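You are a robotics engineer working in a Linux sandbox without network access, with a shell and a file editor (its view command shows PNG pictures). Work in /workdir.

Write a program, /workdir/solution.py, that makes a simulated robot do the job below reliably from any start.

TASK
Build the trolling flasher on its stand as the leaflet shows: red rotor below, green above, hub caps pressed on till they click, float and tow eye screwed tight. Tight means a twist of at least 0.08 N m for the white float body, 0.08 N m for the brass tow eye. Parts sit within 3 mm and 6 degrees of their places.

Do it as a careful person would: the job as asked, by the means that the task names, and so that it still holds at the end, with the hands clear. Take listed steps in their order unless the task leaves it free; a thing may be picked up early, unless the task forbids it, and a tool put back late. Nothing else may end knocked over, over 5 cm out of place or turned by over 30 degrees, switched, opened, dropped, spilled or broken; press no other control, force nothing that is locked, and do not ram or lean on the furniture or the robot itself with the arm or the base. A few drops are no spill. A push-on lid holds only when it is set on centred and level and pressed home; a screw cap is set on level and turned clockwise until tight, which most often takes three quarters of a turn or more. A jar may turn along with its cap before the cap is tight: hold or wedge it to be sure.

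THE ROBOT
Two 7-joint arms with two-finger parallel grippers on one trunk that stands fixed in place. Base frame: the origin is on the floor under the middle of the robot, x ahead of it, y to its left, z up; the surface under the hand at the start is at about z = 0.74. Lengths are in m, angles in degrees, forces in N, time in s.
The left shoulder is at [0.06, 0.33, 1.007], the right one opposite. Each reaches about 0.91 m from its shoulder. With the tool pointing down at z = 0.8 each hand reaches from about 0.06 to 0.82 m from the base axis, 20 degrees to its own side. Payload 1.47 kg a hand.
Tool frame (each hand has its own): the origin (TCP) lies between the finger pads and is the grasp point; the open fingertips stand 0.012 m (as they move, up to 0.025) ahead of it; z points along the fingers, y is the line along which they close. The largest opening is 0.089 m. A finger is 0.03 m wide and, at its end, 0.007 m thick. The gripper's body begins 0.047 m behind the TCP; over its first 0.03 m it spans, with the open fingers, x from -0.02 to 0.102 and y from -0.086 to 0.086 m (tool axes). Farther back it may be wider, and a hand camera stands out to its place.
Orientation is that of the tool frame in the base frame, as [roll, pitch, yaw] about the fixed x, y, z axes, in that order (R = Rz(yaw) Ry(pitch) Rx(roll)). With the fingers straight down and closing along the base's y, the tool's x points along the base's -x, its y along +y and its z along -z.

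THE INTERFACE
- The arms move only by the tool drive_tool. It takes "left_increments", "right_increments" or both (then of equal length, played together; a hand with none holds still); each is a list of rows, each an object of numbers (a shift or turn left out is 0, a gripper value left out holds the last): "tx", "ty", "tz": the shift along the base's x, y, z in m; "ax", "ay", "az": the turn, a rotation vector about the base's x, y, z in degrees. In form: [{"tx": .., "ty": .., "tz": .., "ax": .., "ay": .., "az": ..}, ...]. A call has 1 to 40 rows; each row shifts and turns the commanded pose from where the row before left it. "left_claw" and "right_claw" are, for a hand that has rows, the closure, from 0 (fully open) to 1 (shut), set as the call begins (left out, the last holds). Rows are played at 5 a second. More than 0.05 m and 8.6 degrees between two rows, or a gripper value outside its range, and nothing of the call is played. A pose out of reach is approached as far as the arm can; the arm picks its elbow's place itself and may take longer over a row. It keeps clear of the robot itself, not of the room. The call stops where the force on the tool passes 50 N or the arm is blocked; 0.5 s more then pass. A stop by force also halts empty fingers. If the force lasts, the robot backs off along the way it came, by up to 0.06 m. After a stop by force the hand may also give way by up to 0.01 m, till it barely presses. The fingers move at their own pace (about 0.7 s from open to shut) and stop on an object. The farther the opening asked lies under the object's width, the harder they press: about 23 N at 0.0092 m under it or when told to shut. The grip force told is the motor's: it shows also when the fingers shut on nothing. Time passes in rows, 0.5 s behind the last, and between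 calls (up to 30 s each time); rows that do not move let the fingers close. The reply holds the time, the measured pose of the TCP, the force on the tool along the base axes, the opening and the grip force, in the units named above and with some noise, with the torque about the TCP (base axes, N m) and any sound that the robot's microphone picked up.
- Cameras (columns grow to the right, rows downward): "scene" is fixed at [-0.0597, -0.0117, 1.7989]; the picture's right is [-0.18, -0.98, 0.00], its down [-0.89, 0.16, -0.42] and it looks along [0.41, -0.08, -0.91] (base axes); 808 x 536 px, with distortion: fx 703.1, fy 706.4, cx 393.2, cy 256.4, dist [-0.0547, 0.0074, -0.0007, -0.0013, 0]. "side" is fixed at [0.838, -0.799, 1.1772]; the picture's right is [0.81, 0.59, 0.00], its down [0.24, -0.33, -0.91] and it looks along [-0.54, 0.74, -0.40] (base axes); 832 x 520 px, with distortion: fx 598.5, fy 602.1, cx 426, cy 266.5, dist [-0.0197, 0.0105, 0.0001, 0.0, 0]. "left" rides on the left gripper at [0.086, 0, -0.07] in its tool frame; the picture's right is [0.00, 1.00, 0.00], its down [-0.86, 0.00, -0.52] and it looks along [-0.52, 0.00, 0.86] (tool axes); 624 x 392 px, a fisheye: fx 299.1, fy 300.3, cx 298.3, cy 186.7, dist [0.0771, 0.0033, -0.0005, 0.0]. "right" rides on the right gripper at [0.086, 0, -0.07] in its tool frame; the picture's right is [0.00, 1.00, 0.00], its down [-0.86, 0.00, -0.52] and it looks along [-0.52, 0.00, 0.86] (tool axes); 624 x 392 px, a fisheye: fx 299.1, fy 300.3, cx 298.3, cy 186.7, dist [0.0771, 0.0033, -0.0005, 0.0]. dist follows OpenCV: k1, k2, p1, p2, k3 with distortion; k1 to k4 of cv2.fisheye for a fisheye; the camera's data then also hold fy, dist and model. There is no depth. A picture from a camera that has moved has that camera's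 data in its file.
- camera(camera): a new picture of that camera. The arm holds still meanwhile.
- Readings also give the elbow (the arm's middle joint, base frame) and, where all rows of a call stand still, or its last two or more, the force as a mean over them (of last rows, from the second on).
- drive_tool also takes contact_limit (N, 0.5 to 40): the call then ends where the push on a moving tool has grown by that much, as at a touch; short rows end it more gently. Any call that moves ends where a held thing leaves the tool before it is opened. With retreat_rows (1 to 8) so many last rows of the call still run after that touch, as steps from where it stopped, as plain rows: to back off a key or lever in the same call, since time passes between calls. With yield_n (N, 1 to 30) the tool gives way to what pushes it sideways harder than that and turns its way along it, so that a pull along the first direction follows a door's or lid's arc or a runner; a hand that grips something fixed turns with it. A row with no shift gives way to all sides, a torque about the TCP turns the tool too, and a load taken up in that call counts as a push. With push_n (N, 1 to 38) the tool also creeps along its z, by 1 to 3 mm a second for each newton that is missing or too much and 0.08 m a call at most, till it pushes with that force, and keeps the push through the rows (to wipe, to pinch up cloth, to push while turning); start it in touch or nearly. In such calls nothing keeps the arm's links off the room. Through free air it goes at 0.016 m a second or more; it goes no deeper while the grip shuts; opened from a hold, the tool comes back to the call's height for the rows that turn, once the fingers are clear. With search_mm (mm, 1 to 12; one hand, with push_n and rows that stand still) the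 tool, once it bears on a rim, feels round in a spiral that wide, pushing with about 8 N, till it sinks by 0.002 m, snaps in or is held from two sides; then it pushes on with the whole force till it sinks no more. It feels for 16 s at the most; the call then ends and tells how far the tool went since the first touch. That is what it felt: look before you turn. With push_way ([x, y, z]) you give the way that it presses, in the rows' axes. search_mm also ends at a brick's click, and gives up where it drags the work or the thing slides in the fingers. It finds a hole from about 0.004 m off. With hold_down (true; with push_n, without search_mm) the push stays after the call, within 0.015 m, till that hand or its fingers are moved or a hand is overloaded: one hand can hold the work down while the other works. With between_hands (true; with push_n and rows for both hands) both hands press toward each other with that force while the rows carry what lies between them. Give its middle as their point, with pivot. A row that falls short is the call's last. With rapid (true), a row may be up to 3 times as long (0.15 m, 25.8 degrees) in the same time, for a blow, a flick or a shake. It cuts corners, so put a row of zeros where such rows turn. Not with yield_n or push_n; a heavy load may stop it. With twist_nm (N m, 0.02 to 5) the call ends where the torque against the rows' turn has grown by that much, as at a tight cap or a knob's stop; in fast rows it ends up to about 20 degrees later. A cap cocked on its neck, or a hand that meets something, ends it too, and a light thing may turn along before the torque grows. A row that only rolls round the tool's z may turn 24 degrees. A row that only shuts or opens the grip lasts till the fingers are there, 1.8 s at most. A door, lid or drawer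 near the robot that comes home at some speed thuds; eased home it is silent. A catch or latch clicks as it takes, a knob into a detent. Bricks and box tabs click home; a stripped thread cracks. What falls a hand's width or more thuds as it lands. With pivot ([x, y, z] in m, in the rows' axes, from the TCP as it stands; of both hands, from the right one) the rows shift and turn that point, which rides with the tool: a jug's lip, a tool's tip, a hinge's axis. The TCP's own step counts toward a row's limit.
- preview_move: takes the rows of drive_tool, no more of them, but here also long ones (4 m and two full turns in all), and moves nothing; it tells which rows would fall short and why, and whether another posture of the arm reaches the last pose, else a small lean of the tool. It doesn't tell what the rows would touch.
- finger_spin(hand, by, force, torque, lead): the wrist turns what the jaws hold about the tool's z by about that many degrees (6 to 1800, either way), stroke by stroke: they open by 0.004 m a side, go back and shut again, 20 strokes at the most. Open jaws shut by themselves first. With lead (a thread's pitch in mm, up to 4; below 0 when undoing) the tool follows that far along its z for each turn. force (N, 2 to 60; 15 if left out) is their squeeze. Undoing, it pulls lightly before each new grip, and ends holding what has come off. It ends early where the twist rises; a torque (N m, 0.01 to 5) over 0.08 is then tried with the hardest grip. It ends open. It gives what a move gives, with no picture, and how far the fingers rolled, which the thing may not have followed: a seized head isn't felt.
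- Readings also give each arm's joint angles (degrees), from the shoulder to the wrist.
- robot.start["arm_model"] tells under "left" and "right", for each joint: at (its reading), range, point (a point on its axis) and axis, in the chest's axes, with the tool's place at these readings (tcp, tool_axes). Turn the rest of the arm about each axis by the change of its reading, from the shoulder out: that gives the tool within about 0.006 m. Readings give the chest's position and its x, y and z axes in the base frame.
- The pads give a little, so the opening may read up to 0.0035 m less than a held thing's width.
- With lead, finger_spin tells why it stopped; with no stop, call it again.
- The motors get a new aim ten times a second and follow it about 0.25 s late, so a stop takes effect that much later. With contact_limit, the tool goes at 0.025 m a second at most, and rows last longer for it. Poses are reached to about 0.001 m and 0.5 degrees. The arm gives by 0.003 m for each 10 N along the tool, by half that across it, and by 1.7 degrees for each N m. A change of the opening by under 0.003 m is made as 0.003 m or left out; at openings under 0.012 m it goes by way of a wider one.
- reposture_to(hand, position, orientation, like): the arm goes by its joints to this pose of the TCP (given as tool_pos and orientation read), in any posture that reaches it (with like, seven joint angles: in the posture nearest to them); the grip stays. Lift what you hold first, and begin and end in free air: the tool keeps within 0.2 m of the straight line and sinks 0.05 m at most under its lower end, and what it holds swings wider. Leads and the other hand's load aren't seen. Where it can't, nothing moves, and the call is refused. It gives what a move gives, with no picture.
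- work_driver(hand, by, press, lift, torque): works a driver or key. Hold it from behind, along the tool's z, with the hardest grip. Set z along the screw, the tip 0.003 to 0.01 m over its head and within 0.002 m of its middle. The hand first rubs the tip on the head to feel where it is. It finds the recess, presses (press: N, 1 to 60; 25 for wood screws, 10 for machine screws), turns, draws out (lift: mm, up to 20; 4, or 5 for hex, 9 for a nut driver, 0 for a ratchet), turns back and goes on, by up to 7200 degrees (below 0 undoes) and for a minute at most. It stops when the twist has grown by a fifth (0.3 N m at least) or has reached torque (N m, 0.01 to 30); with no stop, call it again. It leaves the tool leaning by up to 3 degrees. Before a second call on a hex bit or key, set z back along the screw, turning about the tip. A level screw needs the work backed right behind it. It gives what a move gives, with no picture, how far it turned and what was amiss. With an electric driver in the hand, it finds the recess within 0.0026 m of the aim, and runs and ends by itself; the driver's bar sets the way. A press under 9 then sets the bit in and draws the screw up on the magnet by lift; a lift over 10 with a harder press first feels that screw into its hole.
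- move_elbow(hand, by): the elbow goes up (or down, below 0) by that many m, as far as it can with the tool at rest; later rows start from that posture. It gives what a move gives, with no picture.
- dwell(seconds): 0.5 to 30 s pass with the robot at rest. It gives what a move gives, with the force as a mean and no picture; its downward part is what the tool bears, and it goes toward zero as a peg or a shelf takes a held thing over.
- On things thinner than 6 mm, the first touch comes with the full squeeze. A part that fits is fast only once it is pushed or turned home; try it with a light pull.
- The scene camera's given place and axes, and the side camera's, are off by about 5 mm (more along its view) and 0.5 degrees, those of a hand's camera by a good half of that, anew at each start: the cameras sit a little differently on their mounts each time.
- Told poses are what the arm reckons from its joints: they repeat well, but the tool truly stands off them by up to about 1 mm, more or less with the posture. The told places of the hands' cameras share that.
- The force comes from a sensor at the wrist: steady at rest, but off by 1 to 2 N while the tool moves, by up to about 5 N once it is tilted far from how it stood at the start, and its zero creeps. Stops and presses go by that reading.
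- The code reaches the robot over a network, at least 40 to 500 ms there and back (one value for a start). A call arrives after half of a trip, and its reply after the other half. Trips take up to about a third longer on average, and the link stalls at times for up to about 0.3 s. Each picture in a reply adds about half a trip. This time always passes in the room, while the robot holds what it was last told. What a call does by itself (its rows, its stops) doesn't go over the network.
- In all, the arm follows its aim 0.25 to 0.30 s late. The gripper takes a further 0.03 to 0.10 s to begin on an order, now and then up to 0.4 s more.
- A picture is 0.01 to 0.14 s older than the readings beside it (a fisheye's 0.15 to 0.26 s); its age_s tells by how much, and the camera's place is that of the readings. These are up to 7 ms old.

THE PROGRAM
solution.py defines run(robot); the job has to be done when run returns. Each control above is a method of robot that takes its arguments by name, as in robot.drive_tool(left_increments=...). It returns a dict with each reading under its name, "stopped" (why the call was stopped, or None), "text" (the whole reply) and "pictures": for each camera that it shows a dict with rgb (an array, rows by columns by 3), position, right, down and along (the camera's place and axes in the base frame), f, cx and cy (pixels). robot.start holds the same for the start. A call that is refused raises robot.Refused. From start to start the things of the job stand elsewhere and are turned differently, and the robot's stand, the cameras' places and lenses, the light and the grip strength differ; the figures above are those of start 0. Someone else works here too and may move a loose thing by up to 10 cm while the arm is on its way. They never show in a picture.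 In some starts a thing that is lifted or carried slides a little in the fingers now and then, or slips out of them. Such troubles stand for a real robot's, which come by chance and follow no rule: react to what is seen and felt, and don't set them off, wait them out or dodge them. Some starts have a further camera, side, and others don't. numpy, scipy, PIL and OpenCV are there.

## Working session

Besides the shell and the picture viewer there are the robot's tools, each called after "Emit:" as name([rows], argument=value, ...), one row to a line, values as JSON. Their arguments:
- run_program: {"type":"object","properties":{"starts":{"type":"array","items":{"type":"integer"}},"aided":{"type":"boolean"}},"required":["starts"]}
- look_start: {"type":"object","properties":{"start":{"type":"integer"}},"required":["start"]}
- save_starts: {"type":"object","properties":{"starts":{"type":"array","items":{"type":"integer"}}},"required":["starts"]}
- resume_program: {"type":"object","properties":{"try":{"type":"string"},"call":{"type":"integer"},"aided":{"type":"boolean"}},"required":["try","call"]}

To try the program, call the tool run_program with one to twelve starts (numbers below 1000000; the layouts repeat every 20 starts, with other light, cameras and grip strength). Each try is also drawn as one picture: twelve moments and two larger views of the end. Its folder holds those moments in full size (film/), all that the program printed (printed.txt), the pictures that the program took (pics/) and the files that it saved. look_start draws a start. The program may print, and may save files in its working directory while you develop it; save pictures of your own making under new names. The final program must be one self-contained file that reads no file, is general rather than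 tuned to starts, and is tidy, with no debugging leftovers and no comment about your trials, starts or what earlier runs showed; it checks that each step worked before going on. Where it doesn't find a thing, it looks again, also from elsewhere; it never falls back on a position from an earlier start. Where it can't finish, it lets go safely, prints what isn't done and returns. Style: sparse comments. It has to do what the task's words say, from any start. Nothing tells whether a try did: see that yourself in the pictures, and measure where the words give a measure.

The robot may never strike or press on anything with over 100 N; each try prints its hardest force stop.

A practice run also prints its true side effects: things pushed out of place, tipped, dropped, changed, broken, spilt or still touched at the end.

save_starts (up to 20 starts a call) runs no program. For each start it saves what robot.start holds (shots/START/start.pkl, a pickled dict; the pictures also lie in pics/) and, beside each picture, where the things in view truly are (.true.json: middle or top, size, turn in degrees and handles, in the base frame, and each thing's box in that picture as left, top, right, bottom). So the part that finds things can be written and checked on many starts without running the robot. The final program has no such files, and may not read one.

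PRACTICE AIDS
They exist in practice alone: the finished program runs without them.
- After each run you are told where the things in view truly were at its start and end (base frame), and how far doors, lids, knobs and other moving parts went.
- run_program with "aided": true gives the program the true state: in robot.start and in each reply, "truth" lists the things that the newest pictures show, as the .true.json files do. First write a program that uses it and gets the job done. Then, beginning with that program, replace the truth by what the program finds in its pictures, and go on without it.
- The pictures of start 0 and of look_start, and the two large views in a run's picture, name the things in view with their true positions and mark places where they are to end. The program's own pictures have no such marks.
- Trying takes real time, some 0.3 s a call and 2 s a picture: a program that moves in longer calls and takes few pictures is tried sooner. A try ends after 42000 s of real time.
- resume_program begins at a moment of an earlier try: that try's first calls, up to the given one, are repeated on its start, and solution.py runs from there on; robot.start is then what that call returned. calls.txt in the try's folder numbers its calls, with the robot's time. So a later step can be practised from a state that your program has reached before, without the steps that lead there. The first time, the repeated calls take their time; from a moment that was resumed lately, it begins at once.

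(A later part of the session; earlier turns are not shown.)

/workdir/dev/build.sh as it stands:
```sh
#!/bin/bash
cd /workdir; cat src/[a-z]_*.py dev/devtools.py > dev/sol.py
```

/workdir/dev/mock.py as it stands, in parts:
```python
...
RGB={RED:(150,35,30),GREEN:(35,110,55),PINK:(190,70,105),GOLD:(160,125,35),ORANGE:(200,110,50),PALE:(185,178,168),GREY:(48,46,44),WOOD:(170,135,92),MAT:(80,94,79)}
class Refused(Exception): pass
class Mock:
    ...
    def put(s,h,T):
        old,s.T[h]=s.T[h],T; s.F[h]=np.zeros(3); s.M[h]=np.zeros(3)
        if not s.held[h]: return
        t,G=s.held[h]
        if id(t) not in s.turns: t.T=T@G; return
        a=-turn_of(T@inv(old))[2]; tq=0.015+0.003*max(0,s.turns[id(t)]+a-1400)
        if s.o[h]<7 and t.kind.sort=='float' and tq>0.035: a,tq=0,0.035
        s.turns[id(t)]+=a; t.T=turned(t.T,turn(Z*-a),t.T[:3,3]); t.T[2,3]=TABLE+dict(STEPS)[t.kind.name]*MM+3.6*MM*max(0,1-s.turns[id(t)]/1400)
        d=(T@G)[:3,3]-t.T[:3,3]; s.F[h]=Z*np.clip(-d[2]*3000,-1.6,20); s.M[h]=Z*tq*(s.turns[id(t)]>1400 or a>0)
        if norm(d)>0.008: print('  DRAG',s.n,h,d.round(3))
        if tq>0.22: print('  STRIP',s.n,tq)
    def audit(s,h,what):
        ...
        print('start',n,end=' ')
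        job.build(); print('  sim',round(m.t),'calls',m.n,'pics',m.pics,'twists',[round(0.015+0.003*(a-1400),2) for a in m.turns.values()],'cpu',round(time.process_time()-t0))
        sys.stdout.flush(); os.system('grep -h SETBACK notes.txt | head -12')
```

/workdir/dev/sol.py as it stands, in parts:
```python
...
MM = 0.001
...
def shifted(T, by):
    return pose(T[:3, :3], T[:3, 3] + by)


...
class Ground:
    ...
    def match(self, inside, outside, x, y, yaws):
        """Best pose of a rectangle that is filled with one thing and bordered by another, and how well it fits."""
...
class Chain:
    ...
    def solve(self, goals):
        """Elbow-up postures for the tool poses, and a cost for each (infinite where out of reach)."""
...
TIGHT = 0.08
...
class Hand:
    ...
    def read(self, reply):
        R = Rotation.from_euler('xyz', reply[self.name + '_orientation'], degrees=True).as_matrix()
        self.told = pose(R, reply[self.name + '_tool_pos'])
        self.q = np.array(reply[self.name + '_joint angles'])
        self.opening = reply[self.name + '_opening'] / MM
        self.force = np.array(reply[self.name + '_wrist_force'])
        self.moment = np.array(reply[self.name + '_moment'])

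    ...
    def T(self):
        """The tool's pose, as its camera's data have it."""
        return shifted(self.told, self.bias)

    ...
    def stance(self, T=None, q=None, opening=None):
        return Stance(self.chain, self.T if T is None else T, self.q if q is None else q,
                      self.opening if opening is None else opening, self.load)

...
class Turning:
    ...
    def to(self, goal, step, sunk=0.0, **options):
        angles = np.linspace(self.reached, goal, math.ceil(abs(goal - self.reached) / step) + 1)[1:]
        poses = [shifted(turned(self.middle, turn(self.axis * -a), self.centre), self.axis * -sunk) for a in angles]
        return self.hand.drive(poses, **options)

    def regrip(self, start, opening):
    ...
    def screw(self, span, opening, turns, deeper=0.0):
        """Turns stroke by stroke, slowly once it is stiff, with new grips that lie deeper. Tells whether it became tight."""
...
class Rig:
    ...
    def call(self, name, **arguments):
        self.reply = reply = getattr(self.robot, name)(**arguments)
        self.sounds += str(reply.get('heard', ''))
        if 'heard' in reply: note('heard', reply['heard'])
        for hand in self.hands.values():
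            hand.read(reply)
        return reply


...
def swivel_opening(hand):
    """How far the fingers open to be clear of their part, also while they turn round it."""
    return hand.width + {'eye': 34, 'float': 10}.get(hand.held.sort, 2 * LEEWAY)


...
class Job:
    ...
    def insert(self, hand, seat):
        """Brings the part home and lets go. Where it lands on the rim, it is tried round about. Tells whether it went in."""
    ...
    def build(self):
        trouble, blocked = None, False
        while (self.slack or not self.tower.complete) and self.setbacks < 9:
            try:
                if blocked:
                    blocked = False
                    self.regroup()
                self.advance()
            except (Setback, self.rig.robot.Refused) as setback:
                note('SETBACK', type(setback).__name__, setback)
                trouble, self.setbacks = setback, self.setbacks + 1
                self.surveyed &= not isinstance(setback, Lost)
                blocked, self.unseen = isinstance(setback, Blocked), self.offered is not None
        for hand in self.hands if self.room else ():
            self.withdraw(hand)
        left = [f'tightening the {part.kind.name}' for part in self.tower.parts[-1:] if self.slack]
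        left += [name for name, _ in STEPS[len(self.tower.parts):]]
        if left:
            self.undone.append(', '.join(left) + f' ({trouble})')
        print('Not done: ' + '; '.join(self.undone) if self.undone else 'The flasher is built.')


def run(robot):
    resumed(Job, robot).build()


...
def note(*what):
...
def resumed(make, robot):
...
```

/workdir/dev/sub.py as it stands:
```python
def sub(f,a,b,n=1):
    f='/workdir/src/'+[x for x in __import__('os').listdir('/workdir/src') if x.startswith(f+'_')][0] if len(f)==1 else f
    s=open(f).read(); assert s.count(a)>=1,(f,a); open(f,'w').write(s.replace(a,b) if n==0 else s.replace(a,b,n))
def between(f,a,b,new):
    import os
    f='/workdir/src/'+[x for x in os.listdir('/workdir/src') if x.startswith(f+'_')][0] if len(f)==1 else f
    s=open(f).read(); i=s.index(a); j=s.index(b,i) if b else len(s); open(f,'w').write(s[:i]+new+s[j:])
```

```bash
cd /workdir; export OMP_NUM_THREADS=1; cat > tmp/ed.py <<'EOF'
import sys; sys.path.insert(0,'/workdir/dev')
from sub import sub,between
sub('l',"""                     [hand.stance(S, opening=swivel_opening(hand)) for S in poses],
""","""                     [hand.stance(S, q, swivel_opening(hand)) for S, q in zip(poses, hand.chain.solve(np.array(poses))[0])],
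""")
EOF
python tmp/ed.py; dev/build.sh; cat > tmp/bg2.sh <<'EOF'
#!/bin/bash
cd /workdir; export OMP_NUM_THREADS=1
for w in $(seq $1 2 19); do REFUSE=0.15 SEED=1 nice -n 10 timeout 900 python dev/mock.py $w; done > tmp/all_$1.txt 2>&1
EOF
chmod +x tmp/bg2.sh; nohup tmp/bg2.sh 0 >/dev/null 2>&1 & nohup tmp/bg2.sh 1 > /dev/null 2>&1 & cat src/j_plan.py
```

```text
# ------------------------------------------------------------------ grasps

# Room (mm a side) between pads and part before a grip, and on letting go.
GAPE, LEEWAY = 2.5, 2.5
STANDOFF, LIFT = 0.05, 0.022


def face(x=(0, 0), y=(0, 0), z=(0, 0)):
    return box(*[np.linspace(a, b, int((b - a) / 1.2) + 1) for a, b in (x, y, z)])


def pinches(kind):
    """Ways to squeeze a part: closing direction, width, points between the pads, step between grasps, and a cost.

    The part can be set on from those that cost less than 0.5.
    """
    if kind.sort == 'keel':
        return [(Y, 12, face(x=(-18, 18), z=(0, 32)), 4, 0), (X, 36, face(y=(-6, 6), z=(0, 32)), 4, 0.3),
                (X, 5, face(z=(34, 86)), 5, 1), (Y, 5, face(z=(34, 86)), 5, 1)]
    if kind.sort == 'bead':
        return [(Y, 14.8, face(z=(1.5, 10.5)), 2, 0), (Z, 12, lathe((5, 6), sides=12), 3, 0.7)]
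    if kind.sort == 'hub':
        return [(turn(Z * a) @ Y, *pinch) for a in range(0, 90, 15)
                for pinch in ((15, face(z=(11.5, 24)), 3, 0), (56, face(z=(0, 11.5)), 3, 0.3))]
    if kind.sort == 'cap':
        return [(Y, 17.4, face(z=(1.5, 10.3)), 1.5, 0), (Y, 47, face(z=(-2, 3.5)), 3, 1)]
    if kind.sort == 'float':
        return [(Y, 5, face(z=(46, 110)), 6, 0), (Y, 30, face(z=(15, 35)), 4, 0.5), (Y, 16, face(z=(0, 7.4)), 3, 0.7)]
    if kind.sort == 'eye':
        return [(Y, 4, face(x=(-10, 10), z=(13, 28)), 3, 0),
                (X, 26, face(y=(-2, 2), z=(13, 19)), 3, 1), (Z, 29.7, face(x=(-6, 6), y=(-2, 2), z=(14.85, 14.85)), 3, 1.2),
                *[(turn(Z * a) @ X, 14, face(z=(0, 7.5)), 1.5, 0.5) for a in range(0, 180, 30)]]
    pitch = turn(X * (30 if kind.colour == RED else -30))
    return [(Y, 12, face(x=(-7.5, 11), z=(0, 11)), 2, 0),
            (pitch @ Z, 1, face(x=(22, 62), y=(-12, 12))[::3] @ pitch.T + [0, 0, 5.5], 6, 0.7),
            (Y, 8, face(x=(-4, 4), z=(-9, 0)), 3, 0.5), (X, 8, face(y=(-4, 4), z=(-9, 0)), 3, 0.5)]


def pad_places(faces, cloud, width, step):
    """Where the pads' ends may lie (x and z of the tool's axes, in which the points are given), with a cost for each."""
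    reach = int((np.ptp(faces[:, 0]) / 2 + 13) / step)
    x = (faces[:, 0].min() + faces[:, 0].max()) / 2 + step * np.arange(-reach, reach + 1)
    z = np.arange(faces[:, 2].min() + 3.5, faces[:, 2].max() + 3.7 + step, min(step * 0.7, 4))
    grid = len(z), len(x)
    x, z = (a.reshape(-1, 1) for a in np.meshgrid(x, z))
    weight = np.clip(np.minimum(14.7 - np.abs(faces[:, 0] - x), 19.4 - np.abs(faces[:, 2] - z + 20.6)) / 2.5, 0, 1)
    share = weight / (weight.sum(1, keepdims=True) + 1e-9)
    middle = share @ faces
    spread = np.sqrt(np.maximum(share @ (faces ** 2).sum(1) - (middle ** 2).sum(1), 0)) * weight.max(1)
    out, aside, ahead = np.abs(cloud[:, 1] - faces[0, 1]) - width / 2, np.abs(cloud[:, 0] - x), cloud[:, 2] - z
    finger = np.maximum(np.maximum(aside - 15, ahead), out - GAPE - np.where(ahead < -9, 14, 7.2))
    palm = np.maximum(aside - 32, ahead + finger_tip(width) + 47) - 3
    spare = np.minimum(np.where(out > 0.4, finger, 9), palm).min(1)
    cost = 2.5 / (spread + 0.01) + 0.015 * np.abs(middle[:, 0] - x[:, 0]) + 0.25 * np.maximum(0, 3 - spare)
    cost = np.where((spread > 1.3) & (spare > 1), cost, 99).reshape(grid)
    shallower = np.minimum.accumulate(np.vstack([np.full(grid[1], 99), cost[:-1]]))
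    return np.c_[x, z, cost.ravel()][(cost < shallower - 0.02).ravel()]


class Grasps:
    """Poses of the tool in a part's frame. Those of one family differ only by a shift."""

    def __init__(self, rows):
        self.T, self.width, self.cost, self.sets, family = (np.array(column) for column in zip(*rows))
        _, self.first, self.family = np.unique(family, return_index=True, return_inverse=True)

    def fingers(self, gape):
        """Points on the fingers' ends, in the part's frame."""
        x, side, out, z = np.array([*itertools.product((-14, 0, 14), (-1, 1), (0, 7.2 + gape), (0,)),
                                    *itertools.product((-15, 15), (-1, 1), (5,), (-9, -20))]).T
        tips = np.array([finger_tip(w) for w in self.width])[:, None]
        local = np.stack(np.broadcast_arrays(x, side * (self.width[:, None] / 2 + out), tips + z), -1) * MM
        return local @ self.T[:, :3, :3].transpose(0, 2, 1) + self.T[:, None, :3, 3]


@functools.cache
def grasps_of(kind):
    cloud = np.vstack([kind.shape.cloud, kind.shape.edge[kind.shape.sharp]]) / MM
    rows, families = [], itertools.count(0, 2)
    for closing, width, faces, step, extra in pinches(kind):
        for a in range(0, 360, 10 if kind.sort == 'vane' and not extra else 15):
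            R = turn(closing * a) @ frame(closing, -Z if abs(closing[2]) < 0.8 else X)[:3, :3]
            family, y = next(families), faces[0] @ R[:, 1]
            for x, z, cost in pad_places(faces @ R, cloud @ R, width, step):
                T = pose(R, R @ [x, y, z - finger_tip(width)] * MM)
                straight = a == 0 and abs(x) < 0.1
                sets = extra < 0.5 and (straight or kind.sort not in ('cap', 'float', 'eye'))
                rows += [(T @ pose(turn(Z * 180 * k)), width, cost + extra, sets, family + k) for k in (0, 1)]
    return Grasps(rows)


def rough_grasps(kind, T):
    """Grasps from above on whatever sticks out farthest. They only serve to move a part into the open."""
    rows = []
    for yaw in range(0, 360, 10):
        R = (inv(T) @ pointing_down(yaw, Z))[:3, :3]
        cloud, core = kind.shape.cloud @ R / MM, kind.core @ R / MM
        for x, tip in itertools.product(core[0] + np.arange(-16, 17, 4), cloud[:, 2].max() - np.array([1.2, 3, 6, 13.5])):
            inside = cloud[(np.abs(cloud[:, 0] - x) < 15) & (cloud[:, 2] < tip)]
            if len(inside) > 5 and cloud[:, 2].min() > tip - 60:
                low, high = inside[:, 1].min(), inside[:, 1].max()
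                these, those = (inside[np.abs(inside[:, 1] - y) < 1][:, ::2] for y in (low, high))
                askew = np.linalg.norm(these[:, None] - those, axis=2).min() / (high - low + 1)
                if askew < 0.5 and high - low < 70:
                    G = pose(R, R @ [x, (low + high) / 2, tip - finger_tip(high - low)] * MM)
                    rim = min(min(tip - side[:, 1].min(), 15 - np.abs(side[:, 0] - x).min()) for side in (these, those))
                    lever = abs((these[:, 0].mean() + those[:, 0].mean()) / 2 - core[0])
                    rows.append((G, high - low, 8 * askew + 5 / (rim + 0.5) + lever / 10, False, yaw))
    return Grasps(rows) if rows else grasps_of(kind)


def rests(kind, up, spots, drop, space):
    """Free poses of a part that hangs with `up` upward a little over the spots."""
    turns = [turn(Z * yaw) @ swing(up, Z) for yaw in range(0, 360, 30)]
    height = drop - ((kind.shape.vertices - kind.shape.middle) @ up).min()
    poses = [pose(R, spot + Z * height - R @ kind.shape.middle) for spot in spots for R in turns]
    return np.array([T for T in poses if space.of_bodies([(kind.shape, T)], 0.002) > 0.5 * MM])


def twins(kind, T):
    """The poses in which a part looks just as it does in this one."""
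    poses = [T @ pose(turn(Z * a)) for a in range(0, 360, kind.spin or 15)]
    if kind.sort == 'bead':
        poses += [S @ pose(turn(X * 180), Z * 12 * MM) for S in poses]
    return np.array(poses)


def unspun(kind, T, before):
    """A round part's new pose, without the turn about its axis that no picture can show."""
    return T if kind.spin else pose(swing(before[:3, 2], T[:3, 2]) @ before[:3, :3], T[:3, 3])


def cheapest(bounds, exact, tries=400):
    """The best of exact(i), a tuple that begins with a cost no less than bounds[i], or None."""
    best = None
    for i in np.argsort(bounds, kind='stable')[:tries]:
        if bounds[i] >= (best[0] - 0.15 if best else np.inf):
            break
        found = exact(i)
        if found and (not best or found[0] < best[0]):
            best = found
    return best


def crowding(clear):
    return np.where(clear > 0.7 * MM, 0.35 * np.maximum(0, 3.5 - clear / MM), np.inf)


class Holds:
    """How well a hand can take a part at one of some places, or set it on there, with each grasp."""

    def __init__(self, hand, grasps, places, space, setting):
        self.hand, self.grasps, self.places, self.space, self.setting = hand, grasps, places, space, setting
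        self.gape = LEEWAY if setting else GAPE
        tools = places[:, None] @ grasps.T[grasps.first]
        lean = np.degrees(np.arccos(np.clip(-tools[..., 2, 2], -1, 1)))
        tried = (lean < 78) & (np.bincount(grasps.family, grasps.sets) >= setting)
        self.q, cost = np.zeros((*lean.shape, 7)), np.full(lean.shape, np.inf)
        if tried.any():
            self.q[tried], cost[tried] = hand.chain.solve(tools[tried])
        cost += 6 * np.maximum(0, (space.room.stand[1, 3] - tools[..., 1, 3] + 0.2 * tools[..., 1, 2]) * hand.side)
        for T in () if setting else hand.tried:
            cost += 1.2 * ((tools[..., :3, :3] * T[:3, :3]).sum((2, 3)) > 2.85)
        self.loose = np.where(grasps.sets >= setting, (cost + (lean / 50) ** 2)[:, grasps.family], np.inf)
        self.bounds, self.fingers = self.loose.copy(), grasps.fingers(self.gape)
        for bounds, T in zip(self.bounds, places):
            ok = np.isfinite(bounds)
            if ok.any():
                bounds[ok] += crowding(space.of_points(apply(T, self.fingers[ok])).min(1))
        self.bound, self.known = self.bounds.min(0), {}

    def check(self, place, g):
        T, q = self.places[place] @ self.grasps.T[g], self.q[place, self.grasps.family[g]]
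        opening = self.grasps.width[g] + 2 * self.gape
        near = self.space.of_bodies(gripper(T, self.grasps.width[g])[:1], 0.004)
        way = Z if self.setting else -T[:3, 2]
        for shift in (0 * Z, 0.012 * way, 0.028 * way, STANDOFF * way, LIFT * Z):
            if near > 0.7 * MM:
                stance = Stance(self.hand.chain, shifted(T, shift), q, opening)
                near = min(near, self.space.of_bodies(stance.bodies[1:], 0.008) - 0.003,
                           self.space.of_arms(stance, 0.004), self.space.of_bodies(stance.bodies[:1], 0.004))
        if near > 0.7 * MM and self.hand.chain.goes_on(q, shifted(T, 1.1 * STANDOFF * way)):
            return max(self.bounds[place, g], self.loose[place, g] + crowding(near)), self.places[place]

    def exact(self, g):
        """Cost and place for one grasp, or None."""
        if g not in self.known:
            self.known[g] = cheapest(self.bounds[:, g], lambda place: self.check(place, g))
        return self.known[g]


def taking_over(G, width, ends, only=None):
    """Cost and grasp for a hand that takes a part over from the grasp G and then sets it on."""
    grasps, giver = ends.grasps, gripper(G, width + 2 * LEEWAY)
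    spread = np.degrees(np.arccos(np.clip(grasps.T[:, :3, 2] @ G[:3, 2], -1, 1)))
    loose = np.where((spread > 55) & (spread < 145), grasps.cost + ((spread - 90) / 45) ** 2, np.inf)
    bounds = loose + ends.bound
    ok = np.flatnonzero(np.isfinite(bounds))
    if len(ok):
        points = apply(inv(G), ends.fingers[ok].reshape(-1, 3))
        bounds[ok] += crowding(giver[0][0].distance(points).reshape(len(ok), -1).min(1) - MM)

    def exact(g):
        near, opening = 0.005, grasps.width[g] + 2 * GAPE
        for a, b in ((0, 0), (0.012, 0), (0, 0.012), (0.03, 0), (0, 0.03)):
            if near > 1.7 * MM:
                these, those = gripper(backed(G, a), width + 2 * LEEWAY), gripper(backed(grasps.T[g], b), opening)
                near = min(apart(these[:1], those[:1], near), apart(these[1:], those, 0.009) - 0.004,
                           apart(these[:1], those[1:], 0.009) - 0.004)
        end = near > 1.7 * MM and ends.exact(g)
        return end and (max(bounds[g], loose[g] + end[0] + crowding(near - MM)), g)

    return cheapest(bounds, exact, 25) if only is None else exact(only) or None


# Who takes a part with which grasp, the part's pose for that, and what for: to 'set' it on, 'pass' it on or 'move' it.
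Pick = collections.namedtuple('Pick', 'cost hand grasps g place purpose')


def plan_pick(starts, purpose, bounds, onward, limit=np.inf):
    """The cheapest Pick, or None. onward(hand, g) costs what follows, at no less than bounds(hand)."""
    best = None
    for hand, start in starts.items():
        def exact(g):
            first = start.exact(g)
            last = first and onward(hand, g)
            return last and Pick(start.grasps.cost[g] + first[0] + last[0], hand, start.grasps, g, first[1], purpose)

        least = start.grasps.cost + start.bound + bounds(hand)
        found = cheapest(np.where(least < limit, least, np.inf), exact, 4000 if purpose == 'move' else 400)
        if found and found.cost < limit:
            best, limit = found, found.cost
    return best


def plan_fetch(starts, ends):
    """How to pick a part up so that this hand, or after it the other, can set it on."""
    def passed(hand, g):
        found = taking_over(ends[hand].grasps.T[g], ends[hand].grasps.width[g], ends[hand.other])
        return found and (found[0] + 2,)

    direct = plan_pick(starts, 'set', lambda hand: ends[hand].bound, lambda hand, g: ends[hand].exact(g))
    return plan_pick(starts, 'pass', lambda hand: (ends[hand].grasps.cost + ends[hand.other].bound).min() + 2.6, passed,
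                     direct.cost if direct else np.inf) or direct


# The grasp and the stroke (degrees) to turn a built part with. The float's rod has to pass the gripper's housing.
WRENCHES = {sort: (Grasps([(T, width, 0, False, 0)]), span) for sort, T, width, span in (
    ('float', pointing_down(0, Z * 0.025) @ pose(turn(Y * -30)) @ pose(None, [0.003, 0, -0.014]), 30, 60),
    ('eye', pointing_down(0, Z * (14 + finger_tip(4)) * MM), 4, 180))}


def plan_stroke(hand, part, space):
    """The cost of the best stroke with which the hand can turn a built part, and its poses and postures."""
    grasp, span = WRENCHES[part.kind.sort]
    holds = Holds(hand, grasp, np.array([part.T @ pose(turn(Z * -a)) for a in range(0, 360, 15)]), space, False)
    costs = np.array([(np.isfinite(bound) and holds.check(k, 0) or [np.inf])[0] for k, (bound,) in enumerate(holds.bounds)])
    strokes = (np.arange(0, 360, part.kind.spin or 15)[:, None] + np.arange(0, span + 1, 15)) % 360 // 15
    q = holds.q[:, 0]
    costs = np.where(np.abs(np.diff(q[strokes], axis=1)).max((1, 2)) < 35, costs[strokes].max(1), np.inf)
    return costs.min(), [(holds.places[k] @ grasp.T[0], q[k]) for k in strokes[costs.argmin()]]


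def plan_meeting(giver, G, width, space):
    """Where in the air the other hand can take the giver's part with the grasp G: the part's pose, or None."""
    taker, own = giver.other, inv(giver.grip)
    local = frame(own[:3, 2] - G[:3, 2], own[:3, 2] + G[:3, 2], (own[:3, 3] + G[:3, 3]) / 2)
    across, centre = -Y * giver.side, space.room.stand[:3, 3]
    places, bounds = [], []
    for x, y, z, yaw, pitch in itertools.product((-0.1, 0), (-0.24, -0.16, 0.16, 0.24), (0.09, 0.14, 0.2, 0.27),
                                                 (-30, 0, 30), (-25, 0)):
        spot = np.array([np.mean([T[0, 3] for _, T in space.room.trays]) + 0.03 + x, centre[1] + y, TABLE + z])
        R = turn(Z * yaw) @ turn(Y * pitch)
        places.append(frame(R @ across, R @ -Z, spot) @ inv(local))
        bounds.append(5 * z + 2 * norm(spot - giver.T[:3, 3]))
    places = np.array(places)
    (qa, first), (qb, second) = giver.chain.solve(places @ own), taker.chain.solve(places @ G)

    def exact(i):
        held = giver.stance(places[i] @ own, qa[i])
        stances = [held, Stance(giver.chain, backed(places[i] @ own, STANDOFF), qa[i], giver.opening + 2 * LEEWAY),
                   Stance(taker.chain, places[i] @ G, qb[i], width + 2 * GAPE),
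                   Stance(taker.chain, backed(places[i] @ G, STANDOFF), qb[i], OPEN)]
        if (all(space.clearance(stance, 0.02) > 0.018 for stance in stances)
                and Space(space.room, [], [held]).of_arms(stances[2], 0.01) > 0.005
                and giver.chain.goes_on(qa[i], backed(places[i] @ own, 1.2 * STANDOFF))
                and taker.chain.goes_on(qb[i], backed(places[i] @ G, 1.2 * STANDOFF))):
            return bounds[i], places[i]

    bounds = bounds + first + second
    found = cheapest(bounds, exact)
    return found and found[1]


def outlooks():
    """Tool poses whose camera looks at the origin, each with the camera's direction from there and a cost."""
    rows = []
    for yaw, rise, far, roll, off in itertools.product(range(0, 360, 15), (12, 22, 35, 50, 65), (0.15, 0.18, 0.22, 0.28),
                                                       (-50, 0, 50), (-20, -5, 10)):
        R = turn(Z * yaw) @ turn(Y * rise)
        T = frame(R @ Z, R @ X, R @ X * -far) @ pose(turn(Z * roll) @ turn(X * off)) @ inv(MOUNT)
        rows.append((T, R @ -X, (far - 0.15) * 14 + (angle(T[:3, 2], -Z) / 75) ** 2))
    return [np.array(column) for column in zip(*rows)]


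OUTLOOKS, OUTLOOK_SIDES, OUTLOOK_COSTS = outlooks()
OUTERMOST = np.vstack([box((-15, 15), (-50, 50), (12,)), box((0,), (-80, 80), (-45,)), box((-22, 32), (-53, 53), (-47, -110)),
                       box((-57, 104), (0,), (-85,))]) * MM


def plan_look(hand, points, space, bodies, banned=(), side=None, apart_by=80, rise=40):
    """A pose from which the hand's camera shows the points past the bodies, from `apart_by` degrees off a side."""
    centre = points.mean(0)
    poses = np.concatenate([OUTLOOKS, [shifted(hand.T, -centre)]])
    poses[:, :3, 3] += centre
    camera = hand.T @ MOUNT
    far, aim = norm(camera[:3, 3] - centre), angle(camera[:3, 2], centre - camera[:3, 3])
    sides = np.vstack([OUTLOOK_SIDES, unit(camera[:3, 3] - centre)])
    bounds = np.r_[OUTLOOK_COSTS, (far - 0.15) * 14 if aim < 24 else np.inf]
    bounds += ((np.degrees(np.arcsin(sides[:, 2])) - rise) / 35) ** 2
    if side is not None:
        bounds += ((np.degrees(np.arccos(np.clip(sides @ unit(side), -1, 1))) - apart_by) / (0.45 * apart_by)) ** 2
    bounds += 12 * np.maximum(0, 0.1 - (poses[:, :3, 3] - 0.1 * poses[:, :3, 2] - space.room.stand[:3, 3])[:, 1] * hand.side)
    bounds += np.abs(hand.chain.roll(poses) - hand.chain.roll(hand.T)) / 300
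    for T in banned:
        bounds[(np.linalg.norm(poses[:, :3, 3] - T[:3, 3], axis=1) < 0.04) & (poses[:, :3, 2] @ T[:3, 2] > 0.93)] = np.inf
    tried = np.flatnonzero(bounds < bounds.min() + 6)
    around = Space(space.room, space.bodies + [body for other in space.others for body in other.bodies[1:]])
    corners = OUTERMOST @ poses[tried, :3, :3].transpose(0, 2, 1) + poses[tried, None, :3, 3]
    bounds[tried[around.of_points(corners, 0.02).min(1) < 0.018]] = np.inf
    bounds += 2 * np.maximum(0, poses[:, :2, 2] @ unit(hand.chain.shoulder - centre)[:2])
    tried = np.argsort(bounds)[:300]
    q, cost = hand.chain.solve(poses[tried])

    def exact(i):
        T = poses[tried[i]]
        eye = apply(T, MOUNT[:3, 3])
        if space.clearance(hand.stance(T, q[i], OPEN), 0.014) > 0.012:
            hidden = np.any([shape.hides(apply(inv(S), eye), apply(inv(S), points), -4 * MM)
                             for shape, S in bodies + gripper(T, OPEN)[:1]], 0)
            return bounds[tried[i]] + cost[i] + 3 * hidden.mean(), T

    found = cheapest(bounds[tried] + cost, exact, 150)
    return found and found[1]
```

```bash
cd /workdir; for r in 017_start112 017_start116 017_start114; do echo $r; grep -E 'stroke|wrench|======== step (8|9|17|18)' runs/$r/notes.txt | awk '/stroke/{printf "%s/%s ", int($6), $7; next} {print ""; print $4,$5,$6,$7}' | cut -c1-900; done; grep -n 'stroke' runs/017_start116/notes.txt | sed -n 8,40p | cut -c1-150
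```

```text
017_start112

======== step 8 float

======== step 8 float

======== step 8 float
90/0.01 90/0.01 90/0.0 90/0.02 90/0.02 90/0.02 90/0.03 90/0.04 
======== step 9 bead

wrench right 0.48 [38.78
-23/-0.02 -20/0.04 -12/-0.04 -9/0.1 -6/0.09 -3/0.35 
======== step 9 bead

======== step 9 bead

======== step 9 bead

======== step 9 bead
017_start116

======== step 8 float

======== step 8 float
90/0.02 90/0.01 90/0.02 90/0.02 90/0.01 90/0.02 90/0.01 20/-0.04 23/0.01 90/0.04 
======== step 9 bead

wrench right 0.47 [23.74
-26/-0.04 -23/0.04 -17/-0.03 -14/0.02 -9/-0.02 -6/0.49 
======== step 9 bead

======== step 9 bead

======== step 17 eye

======== step 17 eye
90/0.02 90/0.0 90/0.02 90/0.01 90/0.03 90/0.02 90/0.01 -13/-0.11 -10/0.06 -7/0.12 -4/0.13 
017_start114

======== step 8 float

======== step 8 float
90/0.01 90/0.01 90/0.01 90/0.01 90/0.0 90/0.01 90/0.02 90/0.03 
======== step 9 bead

wrench left 0.5 [
-17/0.04 -14/0.15 
======== step 9 bead

======== step 9 bead

======== step 17 eye

======== step 17 eye

======== step 17 eye
90/0.02 90/0.03 90/0.02 90/0.03 90/0.02 90/0.02 90/0.02 -15/-0.1 -12/0.09 -9/0.08 -6/0.09 -3/0.15 
187:[404 t658 c95] stroke 0.2 20.8 -0.04 [0.2 0.5 0.5] 4.8 [545.65 -12.36 940.45]
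188:[405 t659 c95] stroke 0.2 23.8 0.01 [-0.7 -0.2 4. ] 4.8 [545.85 -12.06 940.45]
189:[406 t664 c95] stroke 0.2 90.0 0.04 [-0.4 0. 2.8] 4.8 [544.55 -13.16 939.95]
197:[420 t682 c96] stroke 5 -26.3 -0.04 [-0.3 0.2 0.2] 29.6 [554.72 -17.24 873.48]
198:[421 t684 c96] stroke 5 -23.3 0.04 [-1.1 -1. 4.8] 29.6 [554.82 -17.14 873.38]
200:[422 t685 c96] stroke 5 -17.25 -0.03 [ 0.1 -0.2 -0.2] 29.6 [554.42 -18.14 873.78]
201:[423 t686 c96] stroke 5 -14.25 0.02 [-0.8 -1. 4.2] 29.6 [554.02 -18.64 873.68]
203:[424 t688 c96] stroke 5 -9.25 -0.02 [0.3 0.6 0.1] 29.6 [553.32 -19.24 873.38]
204:[425 t689 c96] stroke 5 -6.25 0.49 [0.5 1.3 3.4] 29.6 [553.22 -19.84 873.28]
352:[684 t1093 c154] stroke 5.5 90.0 0.02 [-0.9 0.7 1.8] 4.0 [545. -12.94 986.26]
353:[688 t1104 c155] stroke 5.0 90.0 0.0 [-0.2 -0.1 2.1] 4.0 [544.6 -12.44 985.86]
354:[692 t1116 c155] stroke 4.5 90.0 0.02 [ 0. -0.7 2.4] 4.0 [544.6 -12.74 986.36]
355:[696 t1128 c155] stroke 4.0 90.0 0.01 [-0.6 0. 2.2] 4.0 [545.8 -12.24 985.26]
356:[700 t1142 c155] stroke 3.5 90.0 0.03 [ 0. -0.4 2.4] 4.0 [544.8 -13.14 985.26]
357:[704 t1156 c155] stroke 3.0 90.0 0.02 [-0.1 -0.7 2.5] 4.0 [544.7 -12.84 985.86]
358:[708 t1169 c155] stroke 2.5 90.0 0.01 [-0.6 -1.1 2.6] 4.0 [545.2 -12.54 986.36]
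360:[712 t1177 c155] stroke 2.0 -13.4 -0.11 [-0.2 -0.8 1. ] 4.0 [544.6 -13.44 985.96]
361:[713 t1179 c155] stroke 2.0 -10.4 0.06 [-0.7 -1.2 3.2] 4.0 [544.7 -13.04 985.96]
362:[714 t1180 c155] stroke 2.0 -7.4 0.12 [-0.4 -1.2 4.5] 4.0 [544.8 -13.44 985.96]
363:[715 t1182 c155] stroke 2.0 -4.4 0.13 [-0.1 -0.7 3.1] 4.0 [545.4 -13.34 986.16]
```

```bash
cd /workdir; for r in runs/01[4-7]_*; do echo -n "${r:14} "; grep -E 'stroke|wrench|======== step|heard' $r/notes.txt | awk '/wrench/{w=1; printf "| "; next} /========/{w=0} w&&/stroke/{printf "%s/%s ", int($6), $7} /heard/&&!/snap/{printf "<%s> ", $5}' | cut -c1-300; echo; done
```

```text
101 | -23/-0.03 -18/0.12 -13/0.12 -8/0.17 

102 | -17/-0.02 -12/0.21 

108 | -20/-0.06 -15/0.14 | 90/0.03 90/0.01 90/0.01 90/0.01 -26/-0.11 -21/0.12 -16/0.14 

100 | -20/-0.1 -15/0.1 -10/0.11 -5/0.14 <thud> 

104 | -24/-0.11 -19/0.06 -14/0.11 -9/0.13 -4/0.42 

107 | -28/-0.0 -23/0.08 -18/0.08 -13/0.18 

113 | -22/-0.06 -17/0.11 -12/0.16 

119 | -18/-0.02 -13/0.13 

103 | -23/0.01 -20/0.1 -17/0.11 -14/0.11 -11/0.19 

105 | -22/-0.0 -19/0.1 -16/0.11 -13/0.12 -10/0.12 -7/0.15 

106 <pop> | -17/-0.06 -14/0.09 -11/0.1 -8/0.11 -5/0.3 

109 | -24/0.01 -21/0.11 -18/0.11 -15/0.13 

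110 | -22/0.03 -19/0.06 -16/0.13 -13/0.14 

111 
112 | -23/-0.02 -20/0.04 -12/-0.04 -9/0.1 -6/0.09 -3/0.35 <thud,> 

114 | -17/0.04 -14/0.15 

115 | -22/-0.01 -19/0.1 -16/0.13 <thud> 

116 <thud> | -26/-0.04 -23/0.04 -17/-0.03 -14/0.02 -9/-0.02 -6/0.49 

117 | -24/0.01 -21/0.09 -18/0.11 -15/0.15 

118 | -28/-0.0 -25/0.04 -19/-0.0 -16/0.12 -13/0.14 
```

```bash
cd /workdir; ls runs/017_start116 | grep -v -E 'show_|state_' ; cat runs/017_start116/printed.txt | tail -5; for r in runs/01[4-7]_*; do echo -n "${r:14} "; grep -E 'stroke|======== step' $r/notes.txt | awk '/======== step 17/{w=1} w&&/stroke/&&int($6)!=90{printf "%s/%s ", int($6), $7}' | cut -c1-300; done
```

```text
calls.txt
film
film.png
log.pkl
notes.txt
pics
printed.txt
solution.py
The flasher is built.
cpu 156 calls 722 MB 368
101 -14/-0.08 -9/0.11 -4/0.14 
102 -13/-0.11 -8/0.11 -3/0.14 
108 -26/-0.11 -21/0.12 -16/0.14 
100 -11/-0.12 -6/0.11 -1/0.13 
104 39/-0.07 44/0.11 49/0.13 
107 -15/-0.01 -10/0.05 -5/0.15 
113 -14/-0.05 -9/0.1 -4/0.14 
119 -14/-0.11 -9/0.12 -4/0.14 
103 -13/-0.08 -10/0.03 -7/-0.13 -4/0.03 -1/-0.11 1/0.01 3/-0.07 6/0.04 7/0.17 
105 -13/-0.09 -10/0.04 -8/-0.08 -5/0.03 -2/-0.07 0/0.06 3/0.3 
106 -11/-0.08 -8/0.03 -5/-0.11 -2/0.03 0/0.02 2/0.22 
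109 -12/-0.1 -9/0.04 -6/-0.12 -3/0.0 -1/-0.13 1/0.01 3/-0.11 6/0.03 9/0.03 12/0.23 
110 -13/-0.12 -10/0.06 -7/0.09 -4/0.14 
111 112 114 -15/-0.1 -12/0.09 -9/0.08 -6/0.09 -3/0.15 
115 -12/-0.09 -9/0.06 -6/0.12 -3/0.13 
116 -13/-0.11 -10/0.06 -7/0.12 -4/0.13 
117 -16/-0.01 -13/0.09 -10/0.11 -7/0.13 
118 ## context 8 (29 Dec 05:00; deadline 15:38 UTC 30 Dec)
```

```bash
cd /workdir; cat > tmp/ed.py <<'EOF'
import sys; sys.path.insert(0,'/workdir/dev')
from sub import sub,between
between('i',"    def screw(self, span, opening, turns, deeper=0.0):","class Rig:",'''    def screw(self, span, opening, turns, deeper=0.0):
        """Turns stroke by stroke, and slowly once it is stiff, to the thread's end. Tells whether it became tight."""
        twist, stiff, wary = 0, 0, 0
        for _ in range(round(turns * 360 / span) + 70):
            if self.reached > span / 2 - 1:
                turns -= span / 360
                if turns < 0:
                    break
                self.middle, deeper = shifted(self.middle, self.axis * -deeper), 0
                self.regrip(-span / 2, opening)
            if wary > 0:
                stopped = self.to(min(self.reached + 2, span / 2), 4, 0.003, rest=3)
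            else:
                stopped = self.to(span / 2, 8.4 if span > 90 else 3, 0.0015, rest=3, twist_nm=0.075)
            twist = self.twist - self.idle
            stiff += twist > 0.045
            wary = 4 if stopped or twist > 0.045 else wary - 1
            note('stroke', turns, self.reached, twist, self.hand.force, self.hand.opening, self.hand.T[:3, 3] / MM)
            if twist > 2.2 * TIGHT or stiff > 22:
                break
        return twist > 1.2 * TIGHT


''')
EOF
cat tmp/all_0.txt tmp/all_1.txt | cut -c1-160
```

```text
start 0   HIT 418 right rows -2.8 things/hands/arms [-2.8  5.  15. ]
The flasher is built.
  sim 957 calls 615 pics 137 twists [np.float64(0.12), np.float64(0.13)] cpu 97
start 1 The flasher is built.
  sim 999 calls 649 pics 140 twists [np.float64(0.12), np.float64(0.13)] cpu 90
[571 t844 c80] SETBACK Setback the eye had to be moved into the open
```

```bash
cd /workdir; python tmp/ed.py; python - <<'EOF'
import sys; sys.path.insert(0,'/workdir/dev')
from sub import sub
f='/workdir/dev/mock.py'
sub(f,"tq=0.015+0.003*max(0,s.turns[id(t)]+a-1400)","tq=thread(s.turns[id(t)]+a)")
sub(f,"if tq>0.22:","if tq>0.5:")
sub(f,"class Refused(","def thread(a): return 0.02+0.09*np.clip((a-1400)/3,0,1)+0.15*max(0,a-1422)\nclass Refused(")
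sub(f,"round(0.015+0.003*(a-1400),2)","round(float(thread(a)),2)")
EOF
dev/build.sh; grep -n 'twist_nm' dev/mock.py | cut -c1-250; awk '{n=substr($1,2)+0; if(n>=408&&n<=424) print}' tmp/mock0/notes.txt | cut -c1-220
```

```text
79:            if 'twist_nm' in k and s.M[h][2]-m0>k['twist_nm']:
[412 t617 c62] examined green vane free 1159.63 moved [ 0.03 -0.02 0.04] tilt 174.13 173.77 0.99 0.85
[412 t617 c64] plan 6.85 right width 8 q 1.49 lean 6.23 pass model
[416 t623 c64] last look [ 0.06 -0.14 0.42] 0.15 0.99 0.92
[419 t627 c64] at grasp [ 0.22 -0.27 0.29] [0.49 0.09 0.33] gape 4.5
[420 t629 c64] shut 8.1 of 8 [-0.44 -0.07 -0.09] 0
[421 t630 c64] ======== step 13 green vane ['right']
[421 t630 c65] hand over 3.33 width 12 q 1.05 at [ 0.42 -0.3 0.88]
```

```bash
cd /workdir; cat > dev/strip.py <<'EOF'
"""src/*.py -> tmp/final.py without development aids"""
import glob,re,ast,builtins,collections
s=''.join(open(f).read() for f in sorted(glob.glob('/workdir/src/[a-z]_*.py')))
out=[]
for l in s.split('\n'):
    t=l.strip()
    if t.startswith("note('SETBACK'"):
        out.append(l[:l.index('note')]+"print(f'Setback: {setback}')"); continue
    if re.match(r'(if .*: )?(note|show|checkpoint)\(',t): continue
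    out.append(l)
s='\n'.join(out).replace('resumed(Job, robot)','Job(robot)').replace('self.reply = reply =','reply =')
open('/workdir/tmp/final.py','w').write(s)
tree=ast.parse(s)
loads=collections.Counter(n.id for n in ast.walk(tree) if isinstance(n,ast.Name) and isinstance(n.ctx,ast.Load))
attrs=collections.Counter(n.attr for n in ast.walk(tree) if isinstance(n,ast.Attribute) and isinstance(n.ctx,ast.Load))
bound=set(dir(builtins))
for n in ast.walk(tree):
    if isinstance(n,(ast.FunctionDef,ast.ClassDef)):
        bound.add(n.name)
        if not loads[n.name] and not attrs[n.name] and not n.name.startswith('__') and n.name!='run': print('unused def',n.name)
    if isinstance(n,ast.Name) and isinstance(n.ctx,ast.Store): bound.add(n.id)
    if isinstance(n,ast.arg): bound.add(n.arg)
    if isinstance(n,ast.ExceptHandler) and n.name: bound.add(n.name)
    if isinstance(n,(ast.Import,ast.ImportFrom)):
        for a in n.names:
            bound.add(a.asname or a.name)
            if not loads[a.asname or a.name]: print('unused import',a.name)
    if isinstance(n,ast.Attribute) and isinstance(n.ctx,ast.Store) and not attrs[n.attr]: print('unused attribute',n.attr,n.lineno)
    if isinstance(n,ast.FunctionDef):
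        used={m.id for m in ast.walk(n) if isinstance(m,ast.Name) and isinstance(m.ctx,ast.Load)}
        for m in ast.walk(n):
            name=m.id if isinstance(m,ast.Name) and isinstance(m.ctx,ast.Store) else m.arg if isinstance(m,ast.arg) else None
            if name and name not in used and name not in('_','self'): print('unused local',n.name,name)
for n in tree.body:
    if isinstance(n,ast.Assign):
        for m in ast.walk(n):
            if isinstance(m,ast.Name) and isinstance(m.ctx,ast.Store) and not loads[m.id]: print('unused global',m.id)
print('undefined',[k for k in loads if k not in bound])
print(len(out),'lines; longest',max(map(len,out)),'over 130:',sum(len(l)>130 for l in out))
EOF
python dev/strip.py; grep -n '#' tmp/final.py | cut -c1-170
```

```text
unused local heights fit
unused local fetch g
unused attribute possible 458
undefined []
2608 lines; longest 132 over 130: 2
26:# ---------------------------------------------------------------- geometry
110:# ------------------------------------------------------------------ shapes
294:# ------------------------------------------------------------------ vision
299:# Colours as lines in the plane of log(red / green) and log(blue / green), with the mat's colour as the reference.
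566:# ----------------------------------------------------------- finding parts
831:# ---------------------------------------------------------------- the room
968:# -------------------------------------------------------------------- arms
1079:# The twist (N m) from which a screwed part is tight.
1309:# --------------------------------------------------------- keeping clear
1311:# Straight moves by which a hand gets into free air: back along its fingers, out to its own side, and up.
1473:# ------------------------------------------------------------------ grasps
1475:# Room (mm a side) between pads and part before a grip, and on letting go.
1688:# Who takes a part with which grasp, the part's pose for that, and what for: to 'set' it on, 'pass' it on or 'move' it.
1719:# The grasp and the stroke (degrees) to turn a built part with. The float's rod has to pass the gripper's housing.
1819:# --------------------------------------------------------------- the tower
1821:# The leaflet's order, with the height (mm) of each part's seat above the table.
1920:# ----------------------------------------------------------------- the job
1924:# Where a part is tried, one after the other, until it goes in.
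2022:    # Moving about
2081:    # Looking
2199:    # Taking a part
2330:    # Setting it on
2492:    # Checking
2553:    # The whole of it
```

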